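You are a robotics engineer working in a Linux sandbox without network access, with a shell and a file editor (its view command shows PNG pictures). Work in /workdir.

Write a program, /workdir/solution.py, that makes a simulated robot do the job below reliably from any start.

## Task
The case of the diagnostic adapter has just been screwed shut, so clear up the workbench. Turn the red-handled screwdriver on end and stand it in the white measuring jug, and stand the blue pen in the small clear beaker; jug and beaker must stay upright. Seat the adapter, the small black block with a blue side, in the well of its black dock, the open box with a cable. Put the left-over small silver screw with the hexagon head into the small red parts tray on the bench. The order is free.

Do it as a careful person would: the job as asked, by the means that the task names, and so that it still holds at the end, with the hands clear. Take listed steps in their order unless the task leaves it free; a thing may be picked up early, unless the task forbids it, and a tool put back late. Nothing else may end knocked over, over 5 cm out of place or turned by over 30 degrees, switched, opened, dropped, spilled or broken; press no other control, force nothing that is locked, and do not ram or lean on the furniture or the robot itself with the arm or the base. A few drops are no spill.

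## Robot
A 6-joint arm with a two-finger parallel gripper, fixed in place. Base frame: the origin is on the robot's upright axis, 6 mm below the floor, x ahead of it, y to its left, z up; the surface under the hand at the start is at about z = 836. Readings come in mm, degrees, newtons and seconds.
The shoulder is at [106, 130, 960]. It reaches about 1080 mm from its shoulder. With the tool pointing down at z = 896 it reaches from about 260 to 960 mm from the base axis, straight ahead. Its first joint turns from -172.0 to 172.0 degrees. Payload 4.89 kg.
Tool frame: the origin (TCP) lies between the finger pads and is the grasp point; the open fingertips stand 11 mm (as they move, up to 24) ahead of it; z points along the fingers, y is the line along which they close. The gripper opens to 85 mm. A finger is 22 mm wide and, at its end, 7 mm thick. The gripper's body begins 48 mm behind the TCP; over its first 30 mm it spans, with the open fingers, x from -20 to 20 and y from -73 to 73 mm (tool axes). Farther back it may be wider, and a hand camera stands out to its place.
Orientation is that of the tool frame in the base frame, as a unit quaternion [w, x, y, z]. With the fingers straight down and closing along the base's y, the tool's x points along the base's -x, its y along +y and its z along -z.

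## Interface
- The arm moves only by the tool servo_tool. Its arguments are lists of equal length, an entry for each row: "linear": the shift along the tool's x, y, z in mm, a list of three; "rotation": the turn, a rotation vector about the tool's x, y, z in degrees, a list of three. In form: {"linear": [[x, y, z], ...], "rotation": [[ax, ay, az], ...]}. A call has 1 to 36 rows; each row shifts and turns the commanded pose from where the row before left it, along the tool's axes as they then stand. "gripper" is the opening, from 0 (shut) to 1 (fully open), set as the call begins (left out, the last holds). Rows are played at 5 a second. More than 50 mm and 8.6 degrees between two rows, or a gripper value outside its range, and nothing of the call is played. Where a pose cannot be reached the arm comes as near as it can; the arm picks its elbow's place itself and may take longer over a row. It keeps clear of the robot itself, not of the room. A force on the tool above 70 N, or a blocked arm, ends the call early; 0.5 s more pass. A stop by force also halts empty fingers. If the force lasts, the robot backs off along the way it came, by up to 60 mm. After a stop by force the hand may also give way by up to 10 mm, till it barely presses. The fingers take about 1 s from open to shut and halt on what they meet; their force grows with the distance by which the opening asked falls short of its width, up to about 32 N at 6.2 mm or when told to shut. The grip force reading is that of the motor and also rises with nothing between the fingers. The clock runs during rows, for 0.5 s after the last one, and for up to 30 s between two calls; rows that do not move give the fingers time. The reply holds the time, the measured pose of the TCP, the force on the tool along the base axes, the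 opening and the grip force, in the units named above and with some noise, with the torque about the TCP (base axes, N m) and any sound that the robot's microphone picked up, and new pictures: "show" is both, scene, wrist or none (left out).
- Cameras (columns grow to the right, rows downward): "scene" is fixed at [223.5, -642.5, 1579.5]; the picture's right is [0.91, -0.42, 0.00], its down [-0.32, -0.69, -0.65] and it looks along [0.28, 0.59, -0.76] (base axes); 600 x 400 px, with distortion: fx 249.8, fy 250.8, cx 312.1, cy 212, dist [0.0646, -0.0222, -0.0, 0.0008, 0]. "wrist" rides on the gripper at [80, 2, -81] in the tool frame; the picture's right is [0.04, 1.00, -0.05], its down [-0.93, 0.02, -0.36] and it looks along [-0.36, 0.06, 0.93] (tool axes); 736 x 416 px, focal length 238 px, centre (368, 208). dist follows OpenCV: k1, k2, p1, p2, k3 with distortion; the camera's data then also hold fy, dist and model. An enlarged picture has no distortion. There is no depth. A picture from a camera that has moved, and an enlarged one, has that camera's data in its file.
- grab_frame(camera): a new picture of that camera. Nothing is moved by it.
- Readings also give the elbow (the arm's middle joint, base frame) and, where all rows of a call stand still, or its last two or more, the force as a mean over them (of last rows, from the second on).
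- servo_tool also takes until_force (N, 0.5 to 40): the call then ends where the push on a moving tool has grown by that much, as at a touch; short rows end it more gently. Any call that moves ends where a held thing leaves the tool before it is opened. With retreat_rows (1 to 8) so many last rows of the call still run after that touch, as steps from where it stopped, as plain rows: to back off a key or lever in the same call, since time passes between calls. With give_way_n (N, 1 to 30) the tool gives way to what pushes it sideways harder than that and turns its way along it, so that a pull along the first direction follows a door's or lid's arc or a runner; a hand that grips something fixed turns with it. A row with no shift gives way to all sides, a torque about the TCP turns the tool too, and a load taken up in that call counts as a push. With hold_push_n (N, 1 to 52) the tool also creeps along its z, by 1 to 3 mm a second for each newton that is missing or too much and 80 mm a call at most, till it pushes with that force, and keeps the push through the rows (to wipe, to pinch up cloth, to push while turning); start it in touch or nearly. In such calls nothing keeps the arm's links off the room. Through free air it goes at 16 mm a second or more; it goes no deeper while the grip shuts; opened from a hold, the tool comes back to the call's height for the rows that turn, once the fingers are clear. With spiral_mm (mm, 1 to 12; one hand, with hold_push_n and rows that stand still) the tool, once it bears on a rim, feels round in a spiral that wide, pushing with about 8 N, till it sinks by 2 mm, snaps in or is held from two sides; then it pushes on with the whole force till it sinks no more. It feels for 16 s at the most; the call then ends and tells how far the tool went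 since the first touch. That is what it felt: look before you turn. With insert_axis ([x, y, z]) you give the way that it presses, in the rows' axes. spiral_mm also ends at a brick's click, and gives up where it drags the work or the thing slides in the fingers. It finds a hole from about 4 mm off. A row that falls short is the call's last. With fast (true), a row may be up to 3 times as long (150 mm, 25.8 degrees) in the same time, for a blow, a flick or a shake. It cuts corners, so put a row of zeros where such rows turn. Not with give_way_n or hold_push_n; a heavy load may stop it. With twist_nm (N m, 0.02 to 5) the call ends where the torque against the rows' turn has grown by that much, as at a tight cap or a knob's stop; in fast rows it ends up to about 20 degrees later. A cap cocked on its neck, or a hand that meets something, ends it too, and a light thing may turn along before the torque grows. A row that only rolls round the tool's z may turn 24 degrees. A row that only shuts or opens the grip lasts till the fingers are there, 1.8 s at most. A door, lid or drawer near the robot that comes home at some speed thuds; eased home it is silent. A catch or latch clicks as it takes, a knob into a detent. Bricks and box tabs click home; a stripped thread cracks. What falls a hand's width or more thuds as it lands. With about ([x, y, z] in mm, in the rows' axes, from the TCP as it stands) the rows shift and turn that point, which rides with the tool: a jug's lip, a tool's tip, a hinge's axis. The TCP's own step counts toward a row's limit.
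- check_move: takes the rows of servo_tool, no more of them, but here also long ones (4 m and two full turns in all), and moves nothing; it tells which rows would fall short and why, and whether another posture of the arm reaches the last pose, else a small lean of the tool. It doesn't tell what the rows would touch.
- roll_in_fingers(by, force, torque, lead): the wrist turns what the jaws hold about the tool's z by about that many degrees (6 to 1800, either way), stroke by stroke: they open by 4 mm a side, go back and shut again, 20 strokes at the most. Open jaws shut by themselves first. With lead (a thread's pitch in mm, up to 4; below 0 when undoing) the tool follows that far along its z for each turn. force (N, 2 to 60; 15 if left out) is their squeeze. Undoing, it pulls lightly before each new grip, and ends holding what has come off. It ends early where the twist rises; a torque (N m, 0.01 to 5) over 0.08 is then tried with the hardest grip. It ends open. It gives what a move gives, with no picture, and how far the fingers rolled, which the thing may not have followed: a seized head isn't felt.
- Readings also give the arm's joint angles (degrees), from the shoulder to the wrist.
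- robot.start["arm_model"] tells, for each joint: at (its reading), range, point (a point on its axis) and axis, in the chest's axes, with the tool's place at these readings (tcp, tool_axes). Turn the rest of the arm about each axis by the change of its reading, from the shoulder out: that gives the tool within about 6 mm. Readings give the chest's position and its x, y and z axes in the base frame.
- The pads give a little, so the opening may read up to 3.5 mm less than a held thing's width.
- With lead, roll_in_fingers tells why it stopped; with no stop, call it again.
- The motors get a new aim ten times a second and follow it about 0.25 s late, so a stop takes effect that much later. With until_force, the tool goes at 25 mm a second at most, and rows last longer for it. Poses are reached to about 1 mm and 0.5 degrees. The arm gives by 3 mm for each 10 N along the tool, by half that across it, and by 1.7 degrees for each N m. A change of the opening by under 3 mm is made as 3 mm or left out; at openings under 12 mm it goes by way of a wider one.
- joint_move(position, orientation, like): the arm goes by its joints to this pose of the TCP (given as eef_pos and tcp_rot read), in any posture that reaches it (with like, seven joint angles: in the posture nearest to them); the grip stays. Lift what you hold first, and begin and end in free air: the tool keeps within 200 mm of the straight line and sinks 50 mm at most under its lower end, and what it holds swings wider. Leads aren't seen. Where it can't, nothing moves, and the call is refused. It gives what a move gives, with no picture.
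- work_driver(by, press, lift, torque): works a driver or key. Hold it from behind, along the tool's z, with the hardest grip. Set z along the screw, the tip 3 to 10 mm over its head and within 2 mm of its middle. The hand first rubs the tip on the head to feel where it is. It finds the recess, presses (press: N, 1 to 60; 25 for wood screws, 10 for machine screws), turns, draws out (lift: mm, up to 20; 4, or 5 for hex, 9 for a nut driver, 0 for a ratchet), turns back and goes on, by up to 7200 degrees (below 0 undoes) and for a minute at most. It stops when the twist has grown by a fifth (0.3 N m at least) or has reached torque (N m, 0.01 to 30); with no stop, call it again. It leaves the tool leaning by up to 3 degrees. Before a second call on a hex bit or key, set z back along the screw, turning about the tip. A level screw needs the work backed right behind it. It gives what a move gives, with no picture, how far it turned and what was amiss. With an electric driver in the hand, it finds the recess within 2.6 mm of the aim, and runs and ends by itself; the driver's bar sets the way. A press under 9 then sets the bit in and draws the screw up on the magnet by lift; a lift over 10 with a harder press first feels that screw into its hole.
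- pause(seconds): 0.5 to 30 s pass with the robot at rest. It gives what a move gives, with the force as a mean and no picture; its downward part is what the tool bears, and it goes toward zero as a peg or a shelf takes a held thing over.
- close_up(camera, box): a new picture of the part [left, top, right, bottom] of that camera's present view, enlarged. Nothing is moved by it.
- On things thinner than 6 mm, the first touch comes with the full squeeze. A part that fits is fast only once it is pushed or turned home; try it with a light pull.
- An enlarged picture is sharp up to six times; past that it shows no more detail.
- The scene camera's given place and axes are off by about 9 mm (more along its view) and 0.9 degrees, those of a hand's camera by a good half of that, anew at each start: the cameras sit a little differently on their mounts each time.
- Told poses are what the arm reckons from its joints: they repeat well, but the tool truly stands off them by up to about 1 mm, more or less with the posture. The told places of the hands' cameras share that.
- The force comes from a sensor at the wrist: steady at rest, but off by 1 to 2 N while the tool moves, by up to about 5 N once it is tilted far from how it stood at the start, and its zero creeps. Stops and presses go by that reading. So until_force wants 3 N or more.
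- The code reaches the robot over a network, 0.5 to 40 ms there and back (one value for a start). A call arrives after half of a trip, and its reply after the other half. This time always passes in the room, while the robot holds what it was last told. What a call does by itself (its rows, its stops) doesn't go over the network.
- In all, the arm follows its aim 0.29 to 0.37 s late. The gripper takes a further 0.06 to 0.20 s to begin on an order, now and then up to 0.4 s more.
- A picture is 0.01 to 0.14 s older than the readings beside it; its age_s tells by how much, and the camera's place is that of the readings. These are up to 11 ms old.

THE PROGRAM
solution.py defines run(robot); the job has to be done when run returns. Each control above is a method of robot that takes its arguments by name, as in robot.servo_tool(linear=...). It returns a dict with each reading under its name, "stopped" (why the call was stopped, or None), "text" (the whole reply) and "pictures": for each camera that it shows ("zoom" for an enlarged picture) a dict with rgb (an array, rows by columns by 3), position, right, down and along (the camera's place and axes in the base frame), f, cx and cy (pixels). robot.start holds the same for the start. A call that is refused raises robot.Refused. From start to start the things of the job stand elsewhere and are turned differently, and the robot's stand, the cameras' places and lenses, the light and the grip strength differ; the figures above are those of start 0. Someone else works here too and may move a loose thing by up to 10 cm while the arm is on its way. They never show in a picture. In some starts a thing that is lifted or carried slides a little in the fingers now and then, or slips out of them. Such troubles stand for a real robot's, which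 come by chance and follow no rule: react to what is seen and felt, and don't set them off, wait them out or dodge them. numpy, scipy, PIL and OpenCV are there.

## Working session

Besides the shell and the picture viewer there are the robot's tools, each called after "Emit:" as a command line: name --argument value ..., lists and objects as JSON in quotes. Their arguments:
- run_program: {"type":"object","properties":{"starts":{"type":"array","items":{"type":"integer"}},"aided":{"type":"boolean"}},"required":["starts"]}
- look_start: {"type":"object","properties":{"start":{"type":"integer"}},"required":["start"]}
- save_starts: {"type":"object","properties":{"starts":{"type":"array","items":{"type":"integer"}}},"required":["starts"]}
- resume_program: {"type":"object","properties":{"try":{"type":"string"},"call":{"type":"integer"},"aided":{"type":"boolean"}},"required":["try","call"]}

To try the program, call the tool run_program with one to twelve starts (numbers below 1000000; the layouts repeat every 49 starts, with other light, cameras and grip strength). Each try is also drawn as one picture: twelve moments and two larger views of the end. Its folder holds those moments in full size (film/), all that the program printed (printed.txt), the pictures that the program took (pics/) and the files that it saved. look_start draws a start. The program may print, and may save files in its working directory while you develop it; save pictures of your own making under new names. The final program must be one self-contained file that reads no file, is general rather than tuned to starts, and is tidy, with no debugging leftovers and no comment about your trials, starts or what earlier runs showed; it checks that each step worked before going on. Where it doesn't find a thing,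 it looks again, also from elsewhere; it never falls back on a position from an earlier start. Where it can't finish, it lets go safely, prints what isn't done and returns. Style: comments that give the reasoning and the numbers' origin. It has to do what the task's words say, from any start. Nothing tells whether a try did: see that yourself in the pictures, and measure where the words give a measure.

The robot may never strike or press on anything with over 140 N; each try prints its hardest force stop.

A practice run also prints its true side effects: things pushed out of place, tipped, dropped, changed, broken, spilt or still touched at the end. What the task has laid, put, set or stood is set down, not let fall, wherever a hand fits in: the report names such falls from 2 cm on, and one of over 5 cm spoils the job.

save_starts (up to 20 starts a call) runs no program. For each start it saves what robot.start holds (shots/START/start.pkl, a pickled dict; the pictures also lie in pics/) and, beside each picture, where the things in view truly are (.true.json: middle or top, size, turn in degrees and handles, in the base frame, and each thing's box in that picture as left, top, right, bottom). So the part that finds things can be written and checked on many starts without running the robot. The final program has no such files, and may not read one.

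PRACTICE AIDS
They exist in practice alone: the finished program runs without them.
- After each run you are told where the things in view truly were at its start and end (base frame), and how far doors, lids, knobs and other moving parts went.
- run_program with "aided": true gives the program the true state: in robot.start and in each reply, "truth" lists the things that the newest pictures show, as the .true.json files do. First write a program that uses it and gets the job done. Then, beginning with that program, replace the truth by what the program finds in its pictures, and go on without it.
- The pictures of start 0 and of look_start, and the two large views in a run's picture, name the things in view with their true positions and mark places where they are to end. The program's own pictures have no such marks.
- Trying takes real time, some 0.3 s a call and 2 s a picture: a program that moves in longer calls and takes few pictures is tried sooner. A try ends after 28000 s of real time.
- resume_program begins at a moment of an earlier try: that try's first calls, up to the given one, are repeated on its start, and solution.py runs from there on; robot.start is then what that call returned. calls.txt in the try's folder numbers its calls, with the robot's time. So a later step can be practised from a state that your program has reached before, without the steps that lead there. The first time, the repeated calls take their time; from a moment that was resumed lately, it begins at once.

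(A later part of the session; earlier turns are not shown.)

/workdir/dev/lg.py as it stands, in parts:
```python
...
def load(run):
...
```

```bash
cd /workdir && cat src/50_arm.py src/60_room.py
```

```text
# --------------------------------------------------------------------------- moving

class Arm:
    """The robot's controls, by absolute poses. It keeps the latest readings."""

    ROWS_PER_CALL = 36
    # Just under the controller's 50 mm and 8.6 degrees for a row.
    ROW_MM, ROW_DEGREES = 46.0, 8.0
    # The arm lags by up to 0.37 s and a picture by 0.14 s more; two still rows let both catch up.
    SETTLE = 2

    def __init__(self, robot):
        self.robot, self.reading = robot, robot.start
        self.kinematics = Kinematics(robot.start)
        self.mount = np.eye(4)
        self.told_camera = inverse(self.pose) @ View(robot.start["pictures"]["wrist"]).told

    @property
    def pose(self):
        w, x, y, z = self.reading["tcp_rot"]
        return pose(Rotation.from_quat([x, y, z, w]).as_matrix(), self.reading["eef_pos"])

    @property
    def joints(self):
        return np.array(self.reading["joint angles"], float)[Kinematics.REAL]

    @property
    def gap(self):
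        return float(np.clip(self.reading["finger_gap"], 0, FULL_GAP))

    @property
    def camera(self):
        """The hand's camera in the tool frame."""
        return self.told_camera @ self.mount

    def follow(self, poses, pace=1.0, gap=None, settle=SETTLE, **options):
        """Go through poses in straight lines at a share of the top speed. Tell why it stopped early, if it did."""
        rows, here = [], self.pose
        for target in poses:
            move, swing = step_between(here, target)
            count = max(1, int(np.ceil(max(length(move) / self.ROW_MM, length(swing) / self.ROW_DEGREES) / pace)))
            for k in range(count):
                turned = Rotation.from_rotvec(swing * k / count, degrees=True)
                rows.append([*turned.inv().apply(move / count), *(swing / count)])
            here = target
        rows = np.array(rows + [[0.0] * 6] * settle)
        if gap is not None:
            options["gripper"] = float(np.clip(gap / FULL_GAP, 0, 1))
        for part in np.array_split(rows, -(-len(rows) // self.ROWS_PER_CALL)):
            linear, rotation = part[:, :3].tolist(), part[:, 3:].tolist()
            try:
                self.reading = self.robot.servo_tool(linear=linear, rotation=rotation, **options)
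            except self.robot.Refused as refusal:
                return str(refusal)
            if self.reading["stopped"]:
                return self.reading["stopped"]
            if "out of reach" in self.reading["text"]:
                return "out of reach"
        return None

    def glide(self, route, pace=1.0, gap=None):
        """Go through postures with all joints turning evenly, which keeps them within their limits."""
        poses, shares = [], np.linspace(0, 1, 80)[:, None]
        for first, second in zip([self.joints, *route], route):
            way = self.kinematics.tool_pose(first + shares * (second - first))
            moves, swings = step_between(way[:-1], way[1:])
            rows = np.r_[0, np.cumsum(np.maximum(length(moves) / self.ROW_MM, length(swings) / self.ROW_DEGREES))]
            marks = np.interp(np.linspace(0, rows[-1], int(1.02 * rows[-1] / pace) + 2), rows, shares[:, 0])
            # The repeated last pose is a still row, so that the lagging arm does not cut the corner.
            poses += list(self.kinematics.tool_pose(first + np.r_[marks[1:], 1][:, None] * (second - first)))
        return self.follow(poses, pace, gap, settle=self.SETTLE - 1)

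    def feel(self, target, newtons, gently=0):
        """Go straight to a pose unless something is touched; the last `gently` mm at 8 mm a second."""
        way = target[:3, 3] - self.pose[:3, 3]
        stopped = None
        if length(way) > gently:
            stopped = self.follow([shift(*-gently * unit(way)) @ target], 0.1, settle=0, until_force=newtons)
        if gently and not stopped:
            stopped = self.follow([target], 0.035, settle=0, until_force=newtons)
        return stopped

    def set_gap(self, gap):
        """Open or shut the fingers; they take up to 0.6 s to begin and 1 s for their whole stroke."""
        self.follow([], gap=gap, settle=3 + round(5 * abs(gap - self.gap) / FULL_GAP))

    def lens(self):
        """A view that stands for the hand's camera in the tool frame."""
        view = View(self.robot.start["pictures"]["wrist"])
        view.pose = self.camera
        return view

    def in_sight(self, points, gap):
        """Whether the hand's camera sees points (tool frame) past the fingers."""
        lens = self.lens()
        for piece in hand_outline(gap):
            lens.hide(piece)
        return sample(cv2.erode(lens.open, disc(10), borderValue=0), lens.project(points)) > 0.99

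    def view(self, around=None):
        """A picture from the hand's camera, enlarged to the points `around`."""
        if around is None:
            picture = self.robot.grab_frame(camera="wrist")["pictures"]["wrist"]
        else:
            picture = self.close_up("wrist", self.lens().project(apply(inverse(self.pose), around)))
        return self.view_of(picture)

    def view_of(self, picture):
        return View(picture, self.mount, [apply(self.pose, piece) for piece in hand_outline(self.gap)])

    def close_up(self, camera, pixels):
        """The enlarged picture of the box round some pixels; at least 60 wide, as more zoom adds no detail."""
        size = np.array(self.robot.start["pictures"][camera]["rgb"].shape[1::-1])
        low = np.clip(pixels.min(0), 0, size - 60)
        high = np.clip(pixels.max(0), low + 60, size)
        return self.robot.close_up(camera=camera, box=[int(v) for v in (*low, *high)])["pictures"]["zoom"]


# --------------------------------------------------------------------------- keeping clear

class Solid:
    """The box round some points (given in a frame), its upright edges rounded as far as the points allow."""

    def __init__(self, frame, points):
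        low, high = np.min(points, 0), np.max(points, 0)
        self.inward, self.half = inverse(frame @ shift(*(low + high) / 2)), (high - low) / 2
        short_of_corner = (self.half - abs(points - (low + high) / 2))[:, :2].sum(1).min()
        self.rounding = min(short_of_corner / (2 - np.sqrt(2)), *self.half[:2])

    def distance(self, points):
        """How far points lie outside; below 0 inside."""
        x, y, z = np.moveaxis(abs(apply(self.inward, points)) - self.half, -1, 0)
        for_corner = self._beyond(x + self.rounding, y + self.rounding) - self.rounding
        return self._beyond(for_corner, z)

    @staticmethod
    def _beyond(a, b):
        return np.sqrt(np.maximum(a, 0) ** 2 + np.maximum(b, 0) ** 2) + np.minimum(np.maximum(a, b), 0)


class Room:
    """The bench, what stands round it, and where the things on it were last seen."""

    # Corners in the bench's frame: the wall, the socket rail on it with its plugs, the cabinets
    # at either end, and the tool trolley in front.
    SURROUNDINGS = [[(725, -900, -900), (1500, 2500, 2000)], [(590, -900, 490), (1500, 2500, 780)],
                    [(-900, 1600, -900), (1500, 2500, 2000)], [(-900, -900, -900), (1500, -30, 2000)],
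                    [(-900, 1050, -900), (-30, 2500, 110)]]
    # Tall things first, as they hide others; the screw last, as glints on the others look like it.
    KINDS = [COMPUTER, BOTTLE, JUG, BEAKER, TRAY, REMOTE, DOCK, ADAPTER, STAMP, SCREWDRIVER, PEN, SCREW]

    def __init__(self, bench):
        self.bench, self.height = bench, bench[2, 3]
        self.places = {}
        self.refuted = {kind: [] for kind in self.KINDS}  # where each seemed to be till a closer look was taken
        self.plan = Plan(bench, (-30, 0), BENCH, 2)
        self.bare = np.zeros(self.plan.shape, np.float32)

    def take_stock(self, views, kinds=KINDS):
        """Find things in pictures of the whole bench, and how far each spot is from things that are not tracked."""
        bare = self.plan.most(views, "wood", 2) > 0.5
        for kind in self.KINDS:
            if kind in kinds:
                score, place = find(kind, views, self.plan, self.possible(kind, self.refuted[kind]))
                # From so far off, a poor match for the screw is still worth a closer look.
                if score > kind.least_score / (3 if kind is SCREW else 1):
                    self.places[kind] = place
                else:
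                    self.refuted[kind].clear()
            if kind in self.places:
                bare |= self.plan.footprint([apply(self.places[kind], piece) for piece in kind.pieces], 10)
                self.mask(views, kind, kind.pieces)
        bare = np.pad(bare[1:-1, 1:-1], 1).astype(np.uint8)
        self.bare = cv2.distanceTransform(bare, cv2.DIST_L2, 5) * self.plan.cell

    def mask(self, views, kind, pieces):
        """Leave a known thing out of views, so that it is not taken for another one."""
        for view, piece in itertools.product(views, pieces):
            view.hide(apply(self.places[kind], piece), 2 + kind.rest / 25)

    def possible(self, kind, refuted=()):
        """A test of whether a thing can rest at a pose: on the bench, and not where another one is."""
        solids, inward = self.solids([kind]), inverse(self.bench)

        def test(place):
            foot = place[:3, 3] + (0, 0, 8 - kind.rest)
            return (apply(inward, [foot])[0, 0] > -10 and all(solid.distance([foot])[0] > 0 for solid in solids)
                    and all(length((place - other)[:3, 3]) > 15 for other in refuted))
        return test

    def solids(self, ignore=()):
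        return [Solid(self.bench, corners) for corners in self.SURROUNDINGS] + [
            Solid(place, piece) for kind, place in self.places.items() if kind not in ignore
            for piece in kind.hollow or kind.pieces]


@dataclass
class Load:
    """A thing in the hand: its pose in the tool frame, the same as the camera last had it, and the gap that frees it."""
    kind: Kind
    grip: np.ndarray
    seen: np.ndarray
    opening: float

    @property
    def pieces(self):
        return [apply(self.grip, piece) for piece in self.kind.pieces]

    @property
    def spheres(self):
        radius = 1.15 * self.kind.rest + 2
        reach = self.kind.size[0] / 2 - 0.7 * radius
        middles = apply(self.grip, vector(np.linspace(-reach, reach, 9), 0, 0))
        return np.column_stack([middles, np.full(len(middles), radius)])


class Planner:
    """Picks poses and routes that the arm reaches and that keep it clear of the room and of itself."""

    # Room to spare on the way, and the least height there: the things that are not tracked are lower.
    SPARE, FLOOR = 20.0, 25.0

    def __init__(self, arm, room):
        self.arm, self.room, self.kinematics = arm, room, arm.kinematics

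    def clearance(self, joints, gap, load=None, ignore=(), floor=FLOOR):
        """For each posture, the least distance from arm, hand and load to anything else."""
        hand = np.vstack([hand_spheres(gap, self.arm.camera)] + ([load.spheres] if load else []))
        middles, radii = apply(self.kinematics.tool_pose(joints), hand[:, :3]), hand[:, 3]
        links = self.kinematics.links(joints)
        # The arm's own shape is known exactly, so these distances count threefold.
        least = 3 * np.min([(distance_to_segment(middles, start, end) - radii).min(1) - radius
                            for start, end, radius in [Kinematics.MAST, *links[:5]]], 0)
        for (start, end, radius), shares in zip(links[1:], (np.linspace(0.5, 1, 4), (0, 1), np.linspace(0, 1, 13),
                                                            *[np.linspace(0, 1, 5)] * 3)):
            middles = np.hstack([middles, start + (end - start) * np.array(shares)[:, None]])
            radii = np.r_[radii, np.full(len(shares), radius + 6)]
        above = (middles[..., 2] - radii).min(1) - self.room.height
        # With no floor the fingertips may come down to the bench, and then nothing else may.
        least = np.minimum(least, above - floor if floor else 10 * (above + 5))
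        for solid in self.room.solids(ignore):
            least = np.minimum(least, (solid.distance(middles) - radii).min(1))
        return least

    def merits(self, stages, gap, **options):
        """Rate ways to go through the same few stages (stages x ways x 4 x 4); -inf where it cannot be done."""
        # The tool does not turn between stages, so the mean of two poses is the one half way.
        joints, reached = self.kinematics.joints_for(np.concatenate([stages, (stages[1:] + stages[:-1]) / 2]))
        fits = reached.all(0) & (np.ptp(joints, axis=0).max(-1) < 60)
        merits = np.full(len(fits), -np.inf)
        if fits.any():
            joints, limits = joints[:, fits], self.kinematics.limits
            room = np.min([self.clearance(stage, gap, **options) for stage in joints], 0)
            slack = np.minimum(joints - limits[:, 0], limits[:, 1] - joints).min((0, 2))
            # The first millimetres of room and degrees of slack are worth the most.
            merits[fits] = np.where(room > -2, -40 * np.exp(-np.maximum(room, -2) / 8) - 15 * np.exp(-slack / 6), -np.inf)
        return merits

    def route(self, goal, gap, load=None):
        """Postures through which the joints can turn evenly from here to a tool pose."""
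        kinematics = self.kinematics
        last, reached = kinematics.joints_for(goal)
        if not reached:
            raise Setback("a pose is out of reach")
        ends = np.array([self.arm.joints, last])
        # Stops on offer: either end raised, drawn in or swung aside, as it is or with the tool upright.
        end, up, inward, aside = combinations((0, 1), (0, 60, 150, 260), (0, 110, 260), (-9, 0, 9))
        bearing = np.radians(ends[end, 0])
        stops, reached = kinematics.joints_for(shift(-inward * np.cos(bearing), -inward * np.sin(bearing), up)
                                               @ kinematics.tool_pose(ends)[end])
        stops[:, 0] += aside
        stops = stops[reached]
        upright = stops.copy()
        upright[:, 3], upright[:, 4] = stops[:, 1] + stops[:, 2], 90
        nodes = np.vstack([ends, stops, upright[upright[:, 3] < kinematics.limits[3, 1]]])
        spare = np.minimum(self.clearance(nodes, gap, load), self.SPARE)
        kept = np.r_[True, True, spare[2:] >= self.SPARE]
        nodes, spare = nodes[kept], spare[kept]
        # About how many mm the hand moves for a degree of each joint; each stop costs as much as 100 mm.
        spans = length((nodes[:, None] - nodes) * (11, 11, 8, 5, 5, 4))
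        costs, proven = spans + 100, set()
        for _ in range(400):
            totals, before = dijkstra(costs, indices=0, return_predecessors=True)
            if np.isinf(totals[1]):
                break
            chain = [1]
            while chain[0]:
                chain.insert(0, before[chain[0]])
            for a, b in set(zip(chain, chain[1:])) - proven:
                shares = np.linspace(0, 1, int(spans[a, b] / 15) + 2)
                # Out of a tight spot, the room has to grow by a tenth of the way gone.
                needed = np.minimum(spare[a] + 0.1 * spans[a, b] * shares, spare[b] + 0.1 * spans[a, b] * (1 - shares))
                room = self.clearance(nodes[a] + shares[:, None] * (nodes[b] - nodes[a]), gap, load)
                if (room < np.minimum(needed, self.SPARE) - 3).any():
                    costs[a, b] = costs[b, a] = np.inf
                    break
                proven.add((a, b))
            else:
                return list(nodes[chain[1:]])
        raise Setback("no clear way for the arm")

    def viewpoint(self, points, gap, unlike=(), aslant=0):
        """A tool pose from which the camera sees points well: about so far aslant, and not as from the eyes `unlike`."""
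        middle = (points.min(0) + points.max(0)) / 2
        outward = heading_of(middle - self.kinematics.root)
        distance, slant, sideways, roll = combinations((230, 290, 360, 450), np.arange(-30, 46, 15),
                                                       np.arange(-40, 41, 20), np.arange(-150, 151, 30))
        sights = shift(*middle) @ turn("z", outward) @ turn("x", sideways) @ turn("y", 180 - slant) @ shift(z=-distance)
        # Half way between the picture's edge and the fingertips, the camera looks 10 degrees off the tool's axis.
        poses = sights @ turn("z", roll) @ turn("y", 10) @ shift(*-self.arm.camera[:3, 3])
        eyes = sights[:, :3, 3]
        shown = self.arm.in_sight(apply(inverse(poses), points), gap)
        lines = middle + (eyes - middle)[:, None] * np.linspace(0.1, 1, 19)[:, None]
        in_front = np.min([solid.distance(lines).min(1) for solid in self.room.solids()
                           if solid.half[2] > 20 and solid.distance(middle[None])[0] > 0], 0)
        effort = length(self.kinematics.joints_for(poses)[0] - self.arm.joints)
        merits = (self.merits(poses[None], gap, floor=70) + 60 * shown.mean(1) + 60 * ramp(in_front, -20, 40)
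                  - 0.04 * distance - 0.25 * abs(np.hypot(slant, sideways) - aslant) - 0.04 * effort)
        if unlike:
            apart = np.min([length(unit(eyes - middle) - unit(eye - middle)) for eye in unlike], 0)
            merits += 40 * ramp(apart, 0, 0.6 + aslant / 100)
        if np.isinf(merits.max()):
            raise Setback("no place to look from")
        return poses[merits.argmax()]
```

```bash
cd /workdir && cat src/70_chores.py; cat dev/trace.py dev/build.sh dev/ed.py
```

```text
# --------------------------------------------------------------------------- ways to take and to put

# The hand comes down on a thing, and lifts it, by this much; on thin things the fingertips skim the bench.
LIFT, SKIM = 55.0, 1.0


@dataclass
class Grasp:
    """A tool pose in a thing's frame, the thing's width there, and how much less it is liked than the best."""
    tool: np.ndarray
    width: float
    cost: float

    @property
    def opening(self):
        # 7 mm to spare on each side: things are seen to within 2, and may lie 20 from each other.
        return min(self.width + 14, FULL_GAP)


def grasp(kind, aim, heading, tilt, width, lowest, cost):
    """Fingers that point at `aim`, tilted toward `heading`, their lowest corner so far above the thing's foot."""
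    sine, cosine = np.sin(np.radians(tilt)), np.cos(np.radians(tilt))
    back = fingertip(width) + (lowest + PAD_HALF_WIDTH * abs(sine) - kind.rest - aim[2]) / cosine
    return Grasp(shift(*aim) @ turn("z", heading) @ turn("y", -tilt) @ turn("x", 180) @ shift(z=-back), width, cost)


def rod_grasps(rod, marks, tilts, lowest):
    """Grasps at some marks near a rod's blunt end; the first mark and the first tilt are liked best.

    Every degree that the fingers tilt toward the point is one less that the hand has to lie over
    when the rod stands, and brings the point farther into the camera's view; but it leaves less
    of the pads on the rod. The camera is on the point's side unless the wrist cannot turn so.
    """
    return [grasp(rod, (x, 0, 0), heading, -tilt if heading else tilt, 2 * rod.rest, lowest,
                  0.3 * abs(x - marks[0]) + 0.4 * abs(tilt - tilts[0]) + (20 if heading else 0))
            for x, tilt, heading in itertools.product(marks, tilts, (0, 180))]


@dataclass
class Ways:
    """Ways to put a thing down: for each its pose at rest, the pose that it comes from, and a cost."""
    rests: np.ndarray
    hovers: np.ndarray
    costs: np.ndarray
    upended: bool = False

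    def at(self, frame):
        return Ways(frame @ self.rests, frame @ self.hovers, self.costs, self.upended)

    def stages(self, grip):
        """The tool's poses when it holds the thing so: before, as it lets go, and after."""
        hovers, rests = self.hovers @ inverse(grip), self.rests @ inverse(grip)
        # The fingers leave a standing rod sideways, and rise above its end.
        return np.array([hovers, rests, shift(z=45) @ rests @ shift(z=-40) if self.upended else hovers])


def standing_ways(rod, vessel, most_lean):
    """Ways to stand a rod point down in a vessel, in the vessel's frame.

    Leaning it away from the hand keeps the hand more upright and leaves it little way to topple.
    Where the hand does not fit in all the way, the rod may slide down its last 12 mm by itself.
    """
    lean, bearing, roll, above = combinations(most_lean * np.array([1, 0.6, 0.1]), np.arange(0, 360, 12),
                                              np.arange(-90, 91, 30), (0, 12))
    depth = vessel.size[2] - VESSEL_FLOOR
    # As much room is left at the point as at the rim.
    aside = depth * np.tan(np.radians(lean)) / 2 + (rod.rest - 5) / 2 * lean / most_lean
    upended = turn("y", 90 + lean) @ turn("x", 180 + roll) @ shift(-rod.size[0] / 2)
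    # The point comes in through the middle of the mouth, from 25 mm above it.
    return Ways(turn("z", bearing) @ shift(-aside, 0, VESSEL_FLOOR + above - vessel.rest) @ upended,
                turn("z", bearing) @ shift(aside * 25 / depth, 0, vessel.rest + 25) @ upended,
                0.8 * (most_lean - lean) + 0.06 * abs(roll) + 0.9 * above, upended=True)


def straight_down(rests, costs=0):
    return Ways(rests, shift(z=LIFT) @ rests, costs + np.zeros(len(rests)))


@dataclass(eq=False)
class Chore:
    """A thing, its home, the ways to take it and the ways to put it there (in the home's frame)."""
    thing: Kind
    home: Kind
    grasps: list
    ways: Ways


CHORES = [
    # The well is 23 mm deep, so the fingers stay 27 above the adapter's foot. Taken by its ends it
    # leaves them just 2.5 mm a side; that is for places that the arm reaches in no other way.
    Chore(ADAPTER, DOCK,
          [grasp(ADAPTER, (0, 0, 13), heading, tilt, 80 if heading % 180 else 46, 27,
                 0.2 * abs(tilt) + (25 if heading % 180 else 0))
           for heading in (0, 90, 180, 270) for tilt in range(-48, 49, 8)],
          straight_down(shift(z=WELL_FLOOR - DOCK.rest + ADAPTER.rest) @ turn("z", np.array([0, 180])))),
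    Chore(SCREW, TRAY,
          [grasp(SCREW, (3, 0, -1.5), heading, tilt, 35 if heading % 180 else 13, SKIM,
                 0.5 * abs(tilt) + (20 if heading % 180 else 0))
           for heading in (0, 90, 180, 270) for tilt in range(-32, 33, 8)],
          straight_down(shift(z=TRAY_FLOOR - TRAY.rest + SCREW.rest) @ turn("z", np.arange(0, 360, 15)))),
    Chore(PEN, BEAKER, rod_grasps(PEN, (-32, -50), (20, -10, 5, 30, 40), SKIM), standing_ways(PEN, BEAKER, 20)),
    Chore(SCREWDRIVER, JUG, rod_grasps(SCREWDRIVER, (-56, -74), (34, -10, 5, 20, 44), 2.5),
          standing_ways(SCREWDRIVER, JUG, 22)),
]




# ---- dev tracing (not part of the final program)
import pickle,time
NAMES={'screwdriver':'screwdriver','pen':'pen','screw':'eight millimetre bolt','adapter':'diagnostic adapter','dock':'adapter dock','tray':'parts tray','jug':'measuring jug','beaker':'beaker','computer':'small computer','pump bottle':'sanitiser bottle','stamp':'rubber stamp'}
LOG=[]; TR={}; OUT=[]; CUR={}
def say(*a): OUT.append('%3d %5.1f '%(len(LOG)-1,CUR.get('t',0))+' '.join(str(x) for x in a))
class Proxy:
    def __init__(s,r): s.r=r; s.start=r.start; s.Refused=r.Refused; s.note('start',{},r.start)
    def note(s,name,k,rep):
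        j=CUR.get('job'); e={**rep,'call':name,'args':k,'stage':CUR.get('stage')}
        if j is not None and getattr(j,'room',None):
            e['belief']=dict(places={a.name:b for a,b in j.room.places.items()},mount=j.arm.mount,bench=j.room.bench,pose=j.arm.pose,gap=j.arm.gap,load=j.load and (j.load.kind.name,j.load.grip))
        e['pictures']={c:{**p,'rgb':cv2.imencode('.png',p['rgb'])[1]} for c,p in rep.get('pictures',{}).items()}
        LOG.append(e); CUR['t']=rep.get('time_s',CUR.get('t',0))
        if rep.get('stopped') and 'as much as was asked' not in rep['stopped']: say('   STOP:',rep['stopped'][:150])
        for t in rep.get('truth',[]) or []:
            if 'centre' in t:
                o=TR.get(t['name']); held=j is not None and j.load and NAMES[j.load.kind.name]==t['name']
                if o and not held and t['name'] not in('spanner','socket','dock lead') and length(np.subtract(o['centre'],t['centre']))>2.5: say('   MOVED',t['name'],o['centre'],'->',t['centre'],t.get('yaw'),t.get('tilt'))
                TR[t['name']]=t
                if held:
                    w,x,y,z=rep.get('tcp_rot',j.arm.reading['tcp_rot']); P=pose(Rotation.from_quat([x,y,z,w]).as_matrix(),rep.get('eef_pos',j.arm.reading['eef_pos']))@j.load.grip
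                    d=np.r_[apply(inverse(P),[t['centre']])[0],t.get('tilt',0)-np.degrees(np.arccos(np.clip(P[2,2],-1,1)))]
                    if abs(d-CUR.get('d',0)).max()>2.5: say('   INHAND off',np.round(d,1),'gap',rep.get('finger_gap')); CUR['d']=d
        if j is not None and not getattr(j,'load',None): CUR['d']=0
    def __getattr__(s,n):
        f=getattr(s.r,n)
        def g(**k):
            rep=f(**k); s.note(n,k,rep); return rep
        return g
def terr(kind,P):
    t=TR.get(NAMES.get(kind.name))
    if t is None or P is None: return '' if P is None else '@%.0f,%.0f'%tuple(P[:2,3])
    Q=shift(*t['centre'])@turn('z',t['yaw'])
    if kind is JUG: Q=Q@shift(21.5)@turn('z',180)
    if kind is COMPUTER: Q=Q@turn('z',90)
    m,s=step_between(Q,P); sym=kind.symmetry or 360
    return '(%.1f,%.1f'%tuple(m[:2])+('|%.0f)'%((s[2]+sym/2)%sym-sym/2) if kind.symmetry or kind is JUG else ')')
def wrap(owner,name,before=None,after=None):
    f=owner[name] if isinstance(owner,dict) else getattr(owner,name,None)
    if f is None: return
    def g(*a,**k):
        if before: before(*a,**k)
        t=time.process_time()
        try: r=f(*a,**k)
        except Setback as e:
            if not getattr(e,'told',0): say('  SETBACK',e); e.told=1
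            raise
        CUR['dt']=time.process_time()-t
        if after: after(r,*a,**k)
        return r
    owner.__setitem__(name,g) if isinstance(owner,dict) else setattr(owner,name,g)
wrap(Job,'__init__',lambda j,r:CUR.update(job=j))
def _nm(j,a): return getattr(getattr(a[0],'thing',a[0]),'name',None) or (str([k.name for k in a[0]]) if isinstance(a[0],list) else j.load.kind.name+('' if len(a)>1 else ' LAY'))
for _n in("take","set_down","locate","confirm","is_done","search"):
    wrap(Job,_n,lambda j,*a,_n=_n,**k:(CUR.update(stage=_n+' '+_nm(j,a)),_n in('take','set_down','search') and say(CUR['stage'].upper())))
wrap(globals(),'find',None,lambda r,k,*a:say('  find',k.name,'%.2f'%r[0],terr(k,r[1])))
wrap(Job,"choose_grasp",None,lambda r,j,*c:say('  grasp w',r.width,'x %.0f tilt %.0f'%(r.tool[0,3],np.degrees(np.arccos(-r.tool[2,2]))),'%.1fs'%CUR['dt']))
wrap(Planner,'route',None,lambda r,p,g,gap,load=None:say('  route',len(r),np.round(r[-1]).astype(int),'room %.0f'%p.clearance(r[-1][None],gap,load)[0],'%.1fs'%CUR['dt']))
wrap(Arm,'feel',None,lambda r,a,t,*x:say('  feel',np.round(a.pose[:3,3]-t[:3,3],1),'F',a.reading['force']))
wrap(Arm,'set_gap',None,lambda r,a,g:say('  gap',g,'->',a.gap))
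_run=run
def run(robot):
    try: _run(Proxy(robot))
    finally:
        pickle.dump(LOG,open('log.pkl','wb')); open('trace.txt','w').write('\n'.join(OUT)+'\n')
#!/bin/bash
# usage: build.sh [extra dev files appended]
cd /workdir; cat src/*.py "$@" > solution.py; python -c "import ast;ast.parse(open('solution.py').read())"
def sub(p,a,b):
    p='src/'+p+'.py'; s=open(p).read(); assert s.count(a)==1,(p,a,s.count(a)); open(p,'w').write(s.replace(a,b))
def cut(p,a,b,new):
    p='src/'+p+'.py'; s=open(p).read(); i=s.index(a); j=s.index(b,i) if b else len(s); open(p,'w').write(s[:i]+new+s[j:])
```

```bash
cd /workdir && cat src/80_job.py
```

```text
# --------------------------------------------------------------------------- the job

# The bench's top as the task gives it; the true height is found from the pictures.
ROUGH_HEIGHT = 836.0
# Hand poses for looking the bench over: x and y on it, height, heading and tilt. The right half
# comes first, as the trolley on the left can pass for wood until more of the bench is seen.
SURVEY = [(130, 550, 390, 0, -5), (130, 330, 420, -5, 25), (250, 450, 420, -80, 10), (390, 520, 390, 0, 18),
          (390, 860, 380, -25, 18), (330, 1020, 400, 70, 12), (150, 1080, 420, 25, -8), (150, 800, 420, 0, 5)]
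# Nearly shut, the fingers hide the least.
LOOKING_GAP = 4.0
# A touch; the force reading is off by up to 2 N while the tool moves.
TOUCH = 4.0


class Job:
    def __init__(self, robot):
        self.arm = Arm(robot)
        self.room = self.planner = self.load = None
        self.way_out = None  # the pose to back out to while the hand is down among the things
        self.fallen = set()  # things that slipped out, and may lie anyhow
        self.start = self.arm.pose
        self.chance = np.random.default_rng(0)

    # ---- looking

    def get_bearings(self):
        """Look the bench over from high above anything on it, and find the camera's mount and all things."""
        arm = self.arm
        views = [arm.view()]
        for stop in SURVEY:
            joints, reached = arm.kinematics.joints_for(self.survey_pose(find_bench(views, ROUGH_HEIGHT), *stop))
            if reached:
                self.unless_stopped(arm.glide([joints], gap=LOOKING_GAP))
                views.append(arm.view())
        arm.mount, height = calibrate(views, ROUGH_HEIGHT)
        for view in views:
            view.pose = view.told @ arm.mount
        self.room = Room(find_bench(views, height))
        self.planner = Planner(arm, self.room)
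        self.room.take_stock(views)
        # The hand does not go down while something that it could knock over is unaccounted for.
        missing = [kind for kind in Room.KINDS if kind not in self.room.places and kind.rest > 20]
        if missing:
            self.search(missing)

    def survey_pose(self, bench, x, y, height, heading, tilt):
        goal, root = bench @ shift(x, y, height) @ turn("z", heading) @ turn("y", 180 - tilt), self.arm.kinematics.root
        # At this height the arm reaches from 420 to 660 mm out.
        out = (goal[:3, 3] - root)[:2]
        goal[:2, 3] = root[:2] + unit(out) * np.clip(length(out), 420, 660)
        return goal

    def search(self, kinds):
        """Look the whole bench over again for some things, from other places than before."""
        views = []
        for stop in SURVEY[::-1]:
            goal = self.survey_pose(self.room.bench, *stop + self.chance.uniform(-1, 1, 5) * (60, 90, 0, 30, 5))
            with contextlib.suppress(Setback):
                self.travel(goal, LOOKING_GAP)
                views.append(self.arm.view())
        self.room.take_stock(views or [self.arm.view()], kinds)

    def look_at(self, place, size, earlier, aslant=0):
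        """Go and take a picture of a box and what is round it, from another side than the earlier ones."""
        near, wide = (apply(place, block(size + (2 * margin, 2 * margin, 0), 30)) for margin in (50, 110))
        eyes = [view.eye for view in earlier]
        self.travel(self.planner.viewpoint(near, LOOKING_GAP, eyes, aslant), LOOKING_GAP)
        return self.arm.view(wide)

    def find_near(self, kind, place, views, margin):
        """The thing's pose if the views show it within a margin of a place, else None."""
        room, half = self.room, kind.size[0] / 2 + margin
        for other in set(room.places) - {kind}:
            room.mask(views[-1:], other, other.hollow or other.pieces)
        plan = Plan(shift(*place[:2, 3], room.height), (-half, -half), (half, half), 1 if kind is SCREW else 2)
        score, seen = find(kind, views, plan, room.possible(kind), place, kind in self.fallen and len(views) > 1)
        return seen if score > kind.least_score else None

    def locate(self, kind):
        """Go and see where a thing is now; give the views that show it."""
        places = self.room.places
        for _ in range(2):
            if kind not in places:
                self.search([kind])
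            views = []
            while kind in places and len(views) < 3:
                place = places[kind]
                views.append(self.look_at(place, kind.size + (120, 120, 0) if kind in self.fallen else kind.size, views))
                seen = self.find_near(kind, place, views, 200 if kind in self.fallen else 125)
                if seen is not None:
                    places[kind] = seen
                    # One view is enough to tell that it has stayed; a new place takes two.
                    if len(views) > 1 or (length((seen - place)[:3, 3]) < 8 and kind not in self.fallen):
                        return views
            if kind in places:
                self.room.refuted[kind].append(places.pop(kind))
        raise Setback(f"the {kind.name} is nowhere to be seen")

    def adapter_is_upright(self, views):
        """Whether its label is on top. If not, its pose is rolled onto the side that the label is not on."""
        place = self.room.places[ADAPTER]
        rolls = [place @ shift(z=(ADAPTER.size[1] - ADAPTER.size[2]) / 2) @ turn("x", roll) for roll in (90, -90)]
        for more in (True, True, False):
            for lying in (place, *rolls):
                if any(length(label_offset(lying, view)) < 8 for view in views):
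                    self.room.places[ADAPTER] = lying
                    return lying is place
            if more:
                views = [*views, self.look_at(place, ADAPTER.size, views, aslant=40)]
        # With no label in sight, a quarter turn either way brings it out.
        self.room.places[ADAPTER] = rolls[0]
        return False

    def confirm(self, kind):
        """From right above a thing, make sure that it is still there; seen aslant, shadows shift it by up to 8 mm."""
        place = self.room.places[kind]
        seen = self.find_near(kind, place, [self.arm.view(apply(place, block(kind.size + (80, 80, 0))))], 40)
        if seen is None or length((seen - place)[:3, 3]) > 12:
            raise Setback(f"the {kind.name} is no longer where it was")

    def confirm_home(self, home):
        """Look past the load, and make sure that no bare wood shows where its home should be."""
        view = self.arm.view()
        for piece in self.load.pieces:
            view.hide(apply(self.arm.pose, piece), 6)
        points = home.pieces[0]
        inside = apply(self.room.places[home], points * (1 - 4 / abs(points).max(0)))
        covered = cv2.fillConvexPoly(np.zeros_like(view.open), view.outline(inside), 1) * view.open
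        bare = (covered * view.tones["wood"]).sum() / (covered.sum() + 300)
        say('  home',home.name,int(covered.sum()),'%.2f'%bare)
        # The tray fills the picture, and the white balance then makes much of it look like wood.
        if bare > (0.8 if home is TRAY else 0.15):
            raise Setback(f"the {home.name} is no longer where it was")

    def load_as_seen(self):
        """The held rod's pose in the tool frame, as the camera has it.

        The camera is in the plane in which the rod can swing, so only the rod's width tells how
        far off it is. That takes close-ups, one of each end of its coloured part.
        """
        arm, kind = self.arm, self.load.kind
        place, marks = arm.pose @ self.load.seen, kind.pieces[0][:, 0]
        views = [arm.view(apply(place, block((56, 30, 16), 0, (x, 0, 0)))) for x in (marks.min() + 6, marks.max() - 14)]
        for view in views:
            view.open[:] = 1  # it shows between the fingers too
        pads = arm.pose @ shift(z=fingertip(arm.gap) - kind.rest / 2)
        return inverse(arm.pose) @ slid_in_hand(kind, place, views, pads)

    def load_has_slid(self):
        """Whether the held rod's point has moved in the hand since the last look; if so, allow for it."""
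        load = self.load
        seen, point = self.load_as_seen(), [(load.kind.size[0] / 2, 0, 0)]
        say('  slid',np.round(np.ravel(step_between(load.seen,seen)),1),'tip %.1f'%length(apply(seen, point) - apply(load.seen, point))[0])
        # A twentieth of its length is less than the room that it has in its vessel.
        if length(apply(seen, point) - apply(load.seen, point))[0] < load.kind.size[0] / 20:
            return False
        # Only the change is taken over, as the camera's own error is the same in both looks.
        load.grip, load.seen = seen @ inverse(load.seen) @ load.grip, seen
        return True

    def seen_at_home(self, chore, views):
        """The thing's pose if two views show it in its home, else None."""
        at = self.room.places[chore.home]
        if chore.thing is ADAPTER:
            # Were it 6 mm higher than seated, the views would differ on its label's place by over 3.
            place = at @ chore.ways.rests[0]
            first, second = (label_offset(place, view) for view in views)
            say('  label',np.round(first,1),np.round(second,1))
            return place if length(first - second) < 3.5 and length(first + second) / 2 < 9 else None
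        if chore.thing is SCREW:
            floor = Plan(at @ shift(z=TRAY_FLOOR - TRAY.rest), (-95, -60), (95, 60), 1)
            score, place = best_of(match for view in views for match in screw_matches([view], floor))
        else:
            score, place = find_standing(chore.thing, chore.home, at, views)
        say('  athome %.2f'%score)
        return place if score > 0.55 else None

    def is_done(self, chore):
        """If a thing was last known to be near its home, go and see whether it is in it and the home upright."""
        thing, home, places = chore.thing, chore.home, self.room.places
        if thing not in places or length((places[thing] - places[home])[:2, 3]) > home.size[0] / 2 + 30:
            return False
        views = []
        for _ in range(3):
            views.append(self.look_at(places[home] @ shift(z=home.rest / 2), home.size * (1, 1, 1.5), views))
            if len(views) > 1:
                places[home] = fit(home, places[home], views)
                place = self.seen_at_home(chore, views[-2:])
                say('  done?',thing.name,place is not None,'%.2f'%agreement(home, places[home], views))
                if place is not None and agreement(home, places[home], views) > 0.4:
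                    places[thing] = place
                    return True
        return False

    # ---- moving

    def unless_stopped(self, stopped):
        """Give up the step if a move ended early or the load has gone."""
        if self.load and (self.arm.gap < 3 or "left the tool" in (stopped or "")):
            kind, place, self.load = self.load.kind, self.arm.pose @ self.load.grip, None
            below = shift(*place[:2, 3], self.room.height + kind.rest)
            self.room.places[kind] = below @ turn("z", heading_of(place[:3, 0]))
            self.fallen.add(kind)
            raise Setback(f"the {kind.name} slipped out of the fingers")
        if stopped:
            raise Setback(f"a move ended early: {stopped}")

    def travel(self, goal, gap=None):
        route = self.planner.route(goal, max(self.arm.gap, gap or 0), self.load)
        self.unless_stopped(self.arm.glide(route, 0.6 if self.load else 1.0, gap))

    def feel(self, goal, gently=0):
        stopped = self.arm.feel(goal, TOUCH, gently)
        self.unless_stopped(None if "as much as was asked" in (stopped or "") else stopped)

    def lower(self, goal, beyond):
        """Feel the way down to a pose, or a few mm beyond it; give how far above it the hand came to rest."""
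        self.way_out = self.arm.pose
        self.feel(shift(z=-beyond) @ goal, beyond + 6)
        return self.arm.pose[2, 3] - goal[2, 3]

    def back_out(self, *through):
        way, self.way_out = [*through, self.way_out], None
        self.unless_stopped(self.arm.follow(way, 0.4))

    # ---- handling

    def best_way(self, kind, ways, grip, opening):
        """The merit and the tool's stages of the best way to put down a thing that is held so."""
        stages = ways.stages(grip)
        merits = self.planner.merits(stages, opening, ignore=[kind], floor=0) - ways.costs
        return merits.max(), stages[:, merits.argmax()]

    def choose_grasp(self, chore, ways):
        """The grasp that suits both where the thing lies and the ways to put it down."""
        kind, options = chore.thing, chore.grasps
        works = self.room.places[kind] @ np.array([option.tool for option in options])
        merits = [self.planner.merits(np.array([[work], [shift(z=LIFT) @ work]]), option.opening, ignore=[kind],
                                      floor=0)[0] - option.cost for work, option in zip(works, options)]
        rated = []
        for k in np.argsort(merits)[::-1]:
            # The fingers have to close on the level. Putting down only lowers a merit, so poor ones are skipped.
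            if abs(works[k, 2, 1]) < 0.5 and merits[k] > best_of(rated)[0]:
                onward = self.best_way(kind, ways, inverse(options[k].tool), options[k].opening)[0]
                # A grasp that does not lead there still serves to lay the thing somewhere better.
                rated.append((merits[k] + max(onward, -200), options[k]))
        if not rated:
            raise Setback(f"the hand cannot get at the {kind.name}")
        return best_of(rated)[1]

    def take(self, kind, option):
        """Take a thing with a grasp and lift it."""
        arm, places = self.arm, self.room.places
        work = places[kind] @ option.tool
        self.travel(shift(z=LIFT) @ work, option.opening)
        self.confirm(kind)
        self.unless_stopped(arm.follow([shift(z=LIFT - 10) @ work], 0.4, settle=0))
        # Thin things leave no room for the 2 mm by which the bench's height may be off, so touch it.
        thin = places[kind][2, 3] < self.room.height + 8
        short = self.lower(work, 6 if thin else 0)
        if short > (5 if kind in self.fallen else 3.5):
            raise Setback(f"the fingers met something on their way down to the {kind.name}")
        if thin:
            self.unless_stopped(arm.follow([shift(z=short + SKIM + 0.4) @ work], 0.2))
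        if kind is ADAPTER:
            # Once they are shut on it, the black fingers cannot be told from it.
            self.unless_stopped(arm.follow([]))
            self.confirm(kind)
        arm.set_gap(0)
        load = self.load = Load(kind, inverse(option.tool), inverse(option.tool), option.opening)
        held = 0.8 * option.width - 4 < arm.gap < option.width + 4
        if held and kind in RODS:
            load.seen = self.load_as_seen()
            say('  seen',np.round(np.ravel(step_between(self.load.grip,self.load.seen)),1))
            held = length((load.seen - load.grip)[:3, 3]) < 12
        if not held:
            self.load = None
            arm.set_gap(option.opening)
            raise Setback(f"the fingers missed the {kind.name}")
        del places[kind]
        self.fallen.discard(kind)
        self.back_out()

    def set_down(self, ways, home=None):
        """Carry the load to the best of some ways, lower it till it rests, let go and draw back."""
        arm, load = self.arm, self.load
        for _ in range(3):
            merit, (hover, rest, away) = self.best_way(load.kind, ways, load.grip, load.opening)
            if merit == -np.inf:
                raise Setback(f"the {load.kind.name} cannot be put down there as it is held")
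            self.travel(hover)
            if not (load.kind in RODS and self.load_has_slid()):
                break
        else:
            raise Setback(f"the {load.kind.name} keeps sliding in the fingers")
        if home:
            self.confirm_home(home)
        # Pressed on its point a rod would turn in the fingers, so it stops at the floor; the rest is felt down.
        short = self.lower(rest, 0 if ways.upended else 8)
        if home:
            self.confirm_home(home)
            if not (self.seat(hover, rest, short) if home is DOCK else short < 14):
                raise Setback(f"the {load.kind.name} did not go into the {home.name}")
        self.room.places[load.kind], self.load = arm.pose @ load.grip, None
        arm.set_gap(load.opening)
        self.way_out = away
        self.back_out(*[arm.pose @ shift(z=-30)] * ways.upended)

    def seat(self, hover, rest, short):
        """Get the adapter down to the well's floor if it has stopped short; tell whether it is there.

        The dock's cable may loop back over the well on its way to the wall. Brought in from inside
        that loop, just over the rim, the adapter pushes it off; so the corners away from the wall
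        are tried first. Touching the rim also tells the adapter's height, should it have slid.
        """
        depth = DOCK.size[2] - WELL_FLOOR
        corners = vector(*combinations((-28, 28), (-48, 48)), 0) @ self.room.places[DOCK][:3, :3].T
        for corner in corners[np.argsort(corners @ self.room.bench[:3, 0])]:
            aside = shift(*corner)
            stages = aside @ np.array([[hover], [shift(z=depth) @ rest]])
            if short > 2.5 and self.planner.merits(stages, self.arm.gap, ignore=[DOCK], floor=0)[0] > -np.inf:
                self.way_out = aside @ hover
                self.back_out(hover)
                rest = shift(z=self.lower(stages[1, 0], 8)) @ rest
                self.unless_stopped(self.arm.follow([shift(z=2) @ self.arm.pose], 0.2))
                self.feel(shift(z=depth + 2) @ rest)
                short = self.lower(rest, 8)
                say('  swept',corner.round(),'short %.1f'%short)
                self.way_out = hover
        return short <= 2.5

    def free_spots(self, kind, near):
        """Ways to lay a thing on bare wood, well clear of the others and not far from a pose."""
        room = self.room
        x, y, heading = combinations(np.arange(95, 480, 35), np.arange(200, 1400, 35), np.arange(0, 360, 30))
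        rests = room.bench @ shift(x, y, kind.rest) @ turn("z", heading)
        marks = apply(rests, vector(np.linspace(-0.5, 0.5, 7) * kind.size[0], 0, 0))
        free = np.min([sample(room.bare, room.plan.cells(marks))] + [solid.distance(marks) for solid in room.solids()],
                      (0, 2)) - kind.size[1] / 2
        costs = 60 * ramp(free, 50, 0) + 0.02 * length((rests - near)[:, :3, 3])
        chosen = np.argsort(costs)[:600]
        return straight_down(rests[chosen], costs[chosen])

    def empty_hand(self):
        """After a setback: back out, and lay down what the hand holds; failing that, right where it is."""
        for _ in range(3):
            with contextlib.suppress(Setback):
                if self.way_out is not None:
                    self.back_out()
                if self.load:
                    self.set_down(self.free_spots(self.load.kind, self.arm.pose))
        with contextlib.suppress(Setback):
            if self.load:
                self.lower(shift(z=self.room.height - self.arm.pose[2, 3]) @ self.arm.pose, 0)
                self.arm.set_gap(self.load.opening)
                self.load = None
                self.back_out()

    def do(self, chore):
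        """One go at a chore; it ends in a Setback unless the thing is seen to be at home."""
        thing, home, places = chore.thing, chore.home, self.room.places
        self.locate(home)
        if thing in self.fallen and self.is_done(chore):
            return
        views = self.locate(thing)
        if thing is ADAPTER and not self.adapter_is_upright(views):
            spots = self.free_spots(thing, places[thing])
            self.take(thing, self.choose_grasp(chore, spots))
            self.set_down(spots)
            raise Setback("the adapter had to be turned over first")
        ways = chore.ways.at(places[home])
        self.take(thing, self.choose_grasp(chore, ways))
        self.set_down(ways, home)
        if not self.is_done(chore):
            self.fallen.add(thing)
            raise Setback(f"the {thing.name} is not seen in the {home.name}")

    def attempt(self, chore):
        """Have a go at a chore and tell whether it is done. Either way the hand ends empty and in free air."""
        try:
            if self.room is None:
                self.get_bearings()
            self.do(chore)
            return True
        except Setback as setback:
            print(f"Setback: {setback}.")
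            self.empty_hand()
            return False

    def withdraw(self):
        with contextlib.suppress(Setback):
            if self.room:
                self.travel(self.start)


def run(robot):
    job, left = Job(robot), CHORES
    # What resists gets a second round, when the other things are out of its way.
    for _ in range(2):
        left = [chore for chore in left if not any(job.attempt(chore) for _ in range(4))]
    job.withdraw()
    for chore in left:
        print(f"Not done: the {chore.thing.name} is not in the {chore.home.name}.")
    if not left:
        print("All four things are seen to be in their places.")
```

```bash
cd /workdir && cat dev/lg.py dev/feas.py dev/feas2.py dev/slides.py dev/show.py dev/path.py dev/util.py dev/tr.sh; ls runs; python - <<'E'
import json,glob,numpy as np
bf=json.load(open('dev/benchframes.json'))
print(str(bf)[:200])
E
```

```text
import sys; sys.path.insert(0,'dev')
from t4 import *
KINDS={k.name:k for k in Room.KINDS}
def load(run):
    log=pickle.load(open(run+'/log.pkl','rb')); T={}; R={}
    for e in log:
        for p in e['pictures'].values():
            if p['rgb'].ndim<3: p['rgb']=cv2.imdecode(p['rgb'],1)
        T={**T,**{t['name']:t for t in e.get('truth') or []}}; e['T']=T
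        if 'eef_pos' in e: R=e
        e['R']=R
    return log
def arm_at(log,i):
    class R: start=log[0]
    arm=Arm(R); arm.reading=log[i]['R']; arm.mount=next(e for e in log if 'belief' in e)['belief']['mount']; return arm
def view_at(log,i,hide=True):
    e=log[i]; arm=arm_at(log,i); c,p=list(e['pictures'].items())[-1]
    if i==0: p=e['pictures']['wrist']
    elif e['args'].get('camera')=='scene': return View(p)
    v=arm.view_of(p); b=e.get('belief')
    if b and b['load'] and hide:
        for pc in KINDS[b['load'][0]].pieces: v.hide(apply(arm.pose@b['load'][1],pc))
    return v
def survey_of(log): return [view_at(log,i) for i,e in enumerate(log) if 'wrist' in e['pictures'] and 'belief' not in e]
def pic(log,i,g=.7):
    e=log[i]; im=(255*(list(e['pictures'].values())[-1]['rgb'][:,:,::-1]/255)**g).astype(np.uint8).copy()
    cv2.putText(im,'%d %s'%(i,e['stage']),(3,28),0,1,(0,255,255),2); return im
def save(ims,n,sc,f='/tmp/b.png'): cv2.imwrite(f,cv2.resize(tile(ims,n),None,fx=sc,fy=sc,interpolation=cv2.INTER_AREA))
if __name__=='__main__':
    log=load(sys.argv[1]); n=int(sys.argv[2]); sc=float(sys.argv[3]); lo=int(sys.argv[4]); hi=int(sys.argv[5]) if len(sys.argv)>5 else 999
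    save([pic(log,i) for i,e in enumerate(log) if e['pictures'] and lo<=i<=hi],n,sc)
def job_at(log,i):
    class R: start=log[0]
    j=Job(R); j.arm=arm_at(log,i); b=log[i]['belief']; j.room=Room(b['bench']); j.room.places={KINDS[k]:v for k,v in b['places'].items()}
    j.planner=Planner(j.arm,j.room); return j
import sys; sys.path.insert(0,'dev')
from lg import *
B=json.load(open('dev/benchframes.json'))
def world(s):
    d,T=load_start(s); z=T['beaker']['foot_top_z'][0]
    bench=turn('z',B[str(s)][0])@shift(B[str(s)][1],B[str(s)][2],0)@shift(390,-796,z)@turn('z',1.35)
    loc={k:inverse(bench)@true_pose(k,T) for k in Room.KINDS if k.name in NAMES and NAMES[k.name] in T}
    loc.setdefault(COMPUTER,shift(455,252,160)); loc.setdefault(BOTTLE,shift(556,628,98)@turn('z',90))
    loc[BOTTLE][2,3]=98
    return d,bench,loc
W=[world(s) for s in range(40)]
def job_of(s,swap={}):
    d,bench,loc=W[s]
    class R: start=d
    j=Job(R); j.room=Room(bench); j.room.places={k:bench@P for k,P in {**loc,**swap}.items()}; j.planner=Planner(j.arm,j.room); return j
def rate(j,c):
    try: g=j.choose_grasp(c,c.ways.at(j.room.places[c.home]))
    except Setback: return 'NOGRASP'
    m,st=j.best_way(c.thing,c.ways.at(j.room.places[c.home]),inverse(g.tool),g.opening)
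    if m==-np.inf: return 'NOWAY'
    K=j.arm.kinematics; cl=lambda P:j.planner.clearance(K.joints_for(P)[0],g.opening,ignore=[c.thing],floor=0).min()
    return 'w%d t%2.0f pick%3.0f put%3.0f'%(g.width,np.degrees(np.arccos(-g.tool[2,2])),cl((j.room.places[c.thing]@g.tool)[None]),cl(st))
if __name__=='__main__':
    for s in range(40):
        j=job_of(s); print(s,'beaker',W[s][2][BEAKER][:2,3].round(),*[rate(j,c) for c in CHORES],sep=' | ')
import sys; sys.path.insert(0,'dev')
from feas import *
for s,k in((12,2),(27,2),(14,2),(15,2),(3,2),(21,1),(32,1),(7,2),(2,2)):
    print(s,rate(job_of(s),CHORES[k]))
j=job_of(14); c=CHORES[2]; ways=c.ways.at(j.room.places[BEAKER]); K=j.arm.kinematics
for g in c.grasps:
    st=ways.stages(inverse(g.tool)); J,ok=K.joints_for(st); ok=ok.all(0)
    if not ok.any(): continue
    room=np.array([j.planner.clearance(s[ok],g.opening,ignore=[PEN],floor=0) for s in J])
    k=room.min(0).argmax(); q=J[1][ok][k]; hand=hand_spheres(g.opening,j.arm.camera); M=apply(K.tool_pose(q),hand[:,:3])
    D=np.array([s.distance(M)-hand[:,3] for s in j.room.solids([PEN])]); a,b=np.unravel_index(D.argmin(),D.shape)
    print('%.0f'%g.cost,ok.sum(),room[:,k].round(),q.round(),'solid',a,j.room.solids([PEN])[a].half,hand[b].round(),D.min().round())
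import sys; sys.path.insert(0,'dev')
from lg import *
for r in sorted(sum([glob.glob(a) for a in sys.argv[1:]],[])):
    log=load(r); ref=None; o=[]
    for i,e in enumerate(log):
        b=e.get('belief') or {}
        if not b.get('load'): ref=None; continue
        t=[t for t in e.get('truth',[]) if t['name']==NAMES[b['load'][0]]]
        if not t or e['args'].get('gripper',0)>0: continue
        R=e['R']; w,x,y,z=R['tcp_rot']; P=pose(Rotation.from_quat([x,y,z,w]).as_matrix(),R['eef_pos'])
        c=apply(inverse(P),[t[0]['centre']])[0]
        if ref is None:
            R=log[i-1]['R']; w,x,y,z=R['tcp_rot']; ref=apply(inverse(pose(Rotation.from_quat([x,y,z,w]).as_matrix(),R['eef_pos'])),[log[i-1]['T'][t[0]['name']]['centre']])[0]; k=0
        k+=e['call']=='servo_tool'
        if length(c-ref)>1.9: o.append('%d(+%d) %s %s gap%.0f'%(i,k,b['load'][0],np.round(c-ref,0),e['R']['finger_gap']))
        ref=c
    print(r[5:],'F%.0f'%max(e.get('gripper_force',0) for e in log),*o,sep=' | ')
import sys; sys.path.insert(0,'dev')
from lg import *
log=load(sys.argv[1]); k=KINDS[sys.argv[2]]; ims=[]
for i in map(int,sys.argv[3:]):
    v=view_at(log,i); im=pic(log,i); P=true_pose(k,log[i]['T'])
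    t=cv2.cvtColor((v.tones[k.parts[0][0]]*255).astype(np.uint8),cv2.COLOR_GRAY2BGR); t[v.open==0]=(90,40,0)
    for pc in k.pieces: cv2.polylines(t,[v.outline(apply(P,pc))],True,(0,0,255),2)
    ims.append(np.vstack([im,t]))
save(ims,len(ims),.5)
import sys; sys.path.insert(0,'dev')
from lg import *
def path(log,i):
    P=[arm_at(log,i-1).pose]
    for l,r in zip(log[i]['args']['linear'],log[i]['args']['rotation']): P.append(P[-1]@nudge(np.r_[r,l]))
    return np.array(P)
if __name__=='__main__':
  log=load(sys.argv[1]); k=KINDS[sys.argv[2]]
  for i in map(int,sys.argv[3:]):
    j=job_at(log,i); P=path(log,i); hand=hand_spheres(4,j.arm.camera); S=[Solid(j.room.places[k],p) for p in k.pieces]
    D=np.array([s.distance(apply(P,hand[:,:3]))-hand[:,3] for s in S]).min(0)
    J=j.arm.kinematics.joints_for(P)[0]
    print(i,'hand',D.min(1).round()); print('all',j.planner.clearance(J,4).round()); n=D.min(1).argmin(); print(hand[D[n].argmin()],apply(inverse(j.room.places[k]),P[max(n-3,0):n+4,:3,3]).round().tolist(), log[i]['time_s']-log[i-1]['R']['time_s'],len(P))
import pickle,json,os,glob,cv2,numpy as np
def load_start(s):
    d=pickle.load(open(f'/workdir/shots/{s}/start.pkl','rb')); T={}
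    for c in('wrist','scene'):
        for t in json.load(open(f'/workdir/shots/{s}/pics/000_{c}.true.json'))['things']: T[t['name']]=t
    return d,T
def load_pic(f):
    P=json.load(open(f[:-4]+'.json'))
    for k in('position','right','down','along','dist'):
        if k in P: P[k]=np.array(P[k],float)
    P['rgb']=cv2.imread(f)[:,:,::-1].copy(); return P
def proj(P,X):
    v=X-P['position']; z=v@P['along']; x=v@P['right']/z; y=v@P['down']/z
    if 'dist' in P:
        k1,k2,p1,p2,k3=P['dist']; r2=np.minimum(x*x+y*y,3); g=1+k1*r2+k2*r2*r2
        x,y=x*g+2*p1*x*y+p2*(r2+2*x*x),y*g+p1*(r2+2*y*y)+2*p2*x*y
    u=P['cx']+P['f']*x; w=P['cy']+P.get('fy',P['f'])*y
    return np.where(z>0,u,-1e4),np.where(z>0,w,-1e4)
def tile(ims,n):
    ims=list(ims)
    H=max(i.shape[0] for i in ims);W=max(i.shape[1] for i in ims)
    ims=[cv2.copyMakeBorder(i,0,H-i.shape[0],0,W-i.shape[1],0) for i in ims]
    while len(ims)%n: ims.append(ims[0]*0)
    return np.vstack([np.hstack(ims[i:i+n]) for i in range(0,len(ims),n)])
#!/bin/bash
for r in "$@"; do echo "== $r"; grep -E 'SETBACK|MOVED|INHAND|STOP|LAY|SEARCH' $r/trace.txt | cut -c1-170; done
003_start0
004_start1
004_start2
005_start33
006_start12
006_start13
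006_start15
006_start2
006_start20
006_start23
006_start29
006_start3
006_start32
006_start7
007_start1
007_start14
007_start20
007_start23
007_start29
007_start7
008_start0
008_start1
009_start2
009_start3
009_start4
009_start5
009_start6
009_start7
010_start10
010_start11
010_start14
010_start2
010_start8
010_start9
011_start107
011_start58
011_start9
012_start9
013_start12
013_start14
013_start15
013_start21
013_start27
013_start3
{'0': [-41.5, -90, 300], '1': [1.5, 0, 0], '2': [-48.0, -9, 303], '3': [-44.0, -3, 279], '4': [-45.0, -48, 303], '5': [-7.0, -6, -78], '6': [-47.5, -33, 324], '7': [-1.5, -108, 66], '8': [-7.5, -60, 2
```

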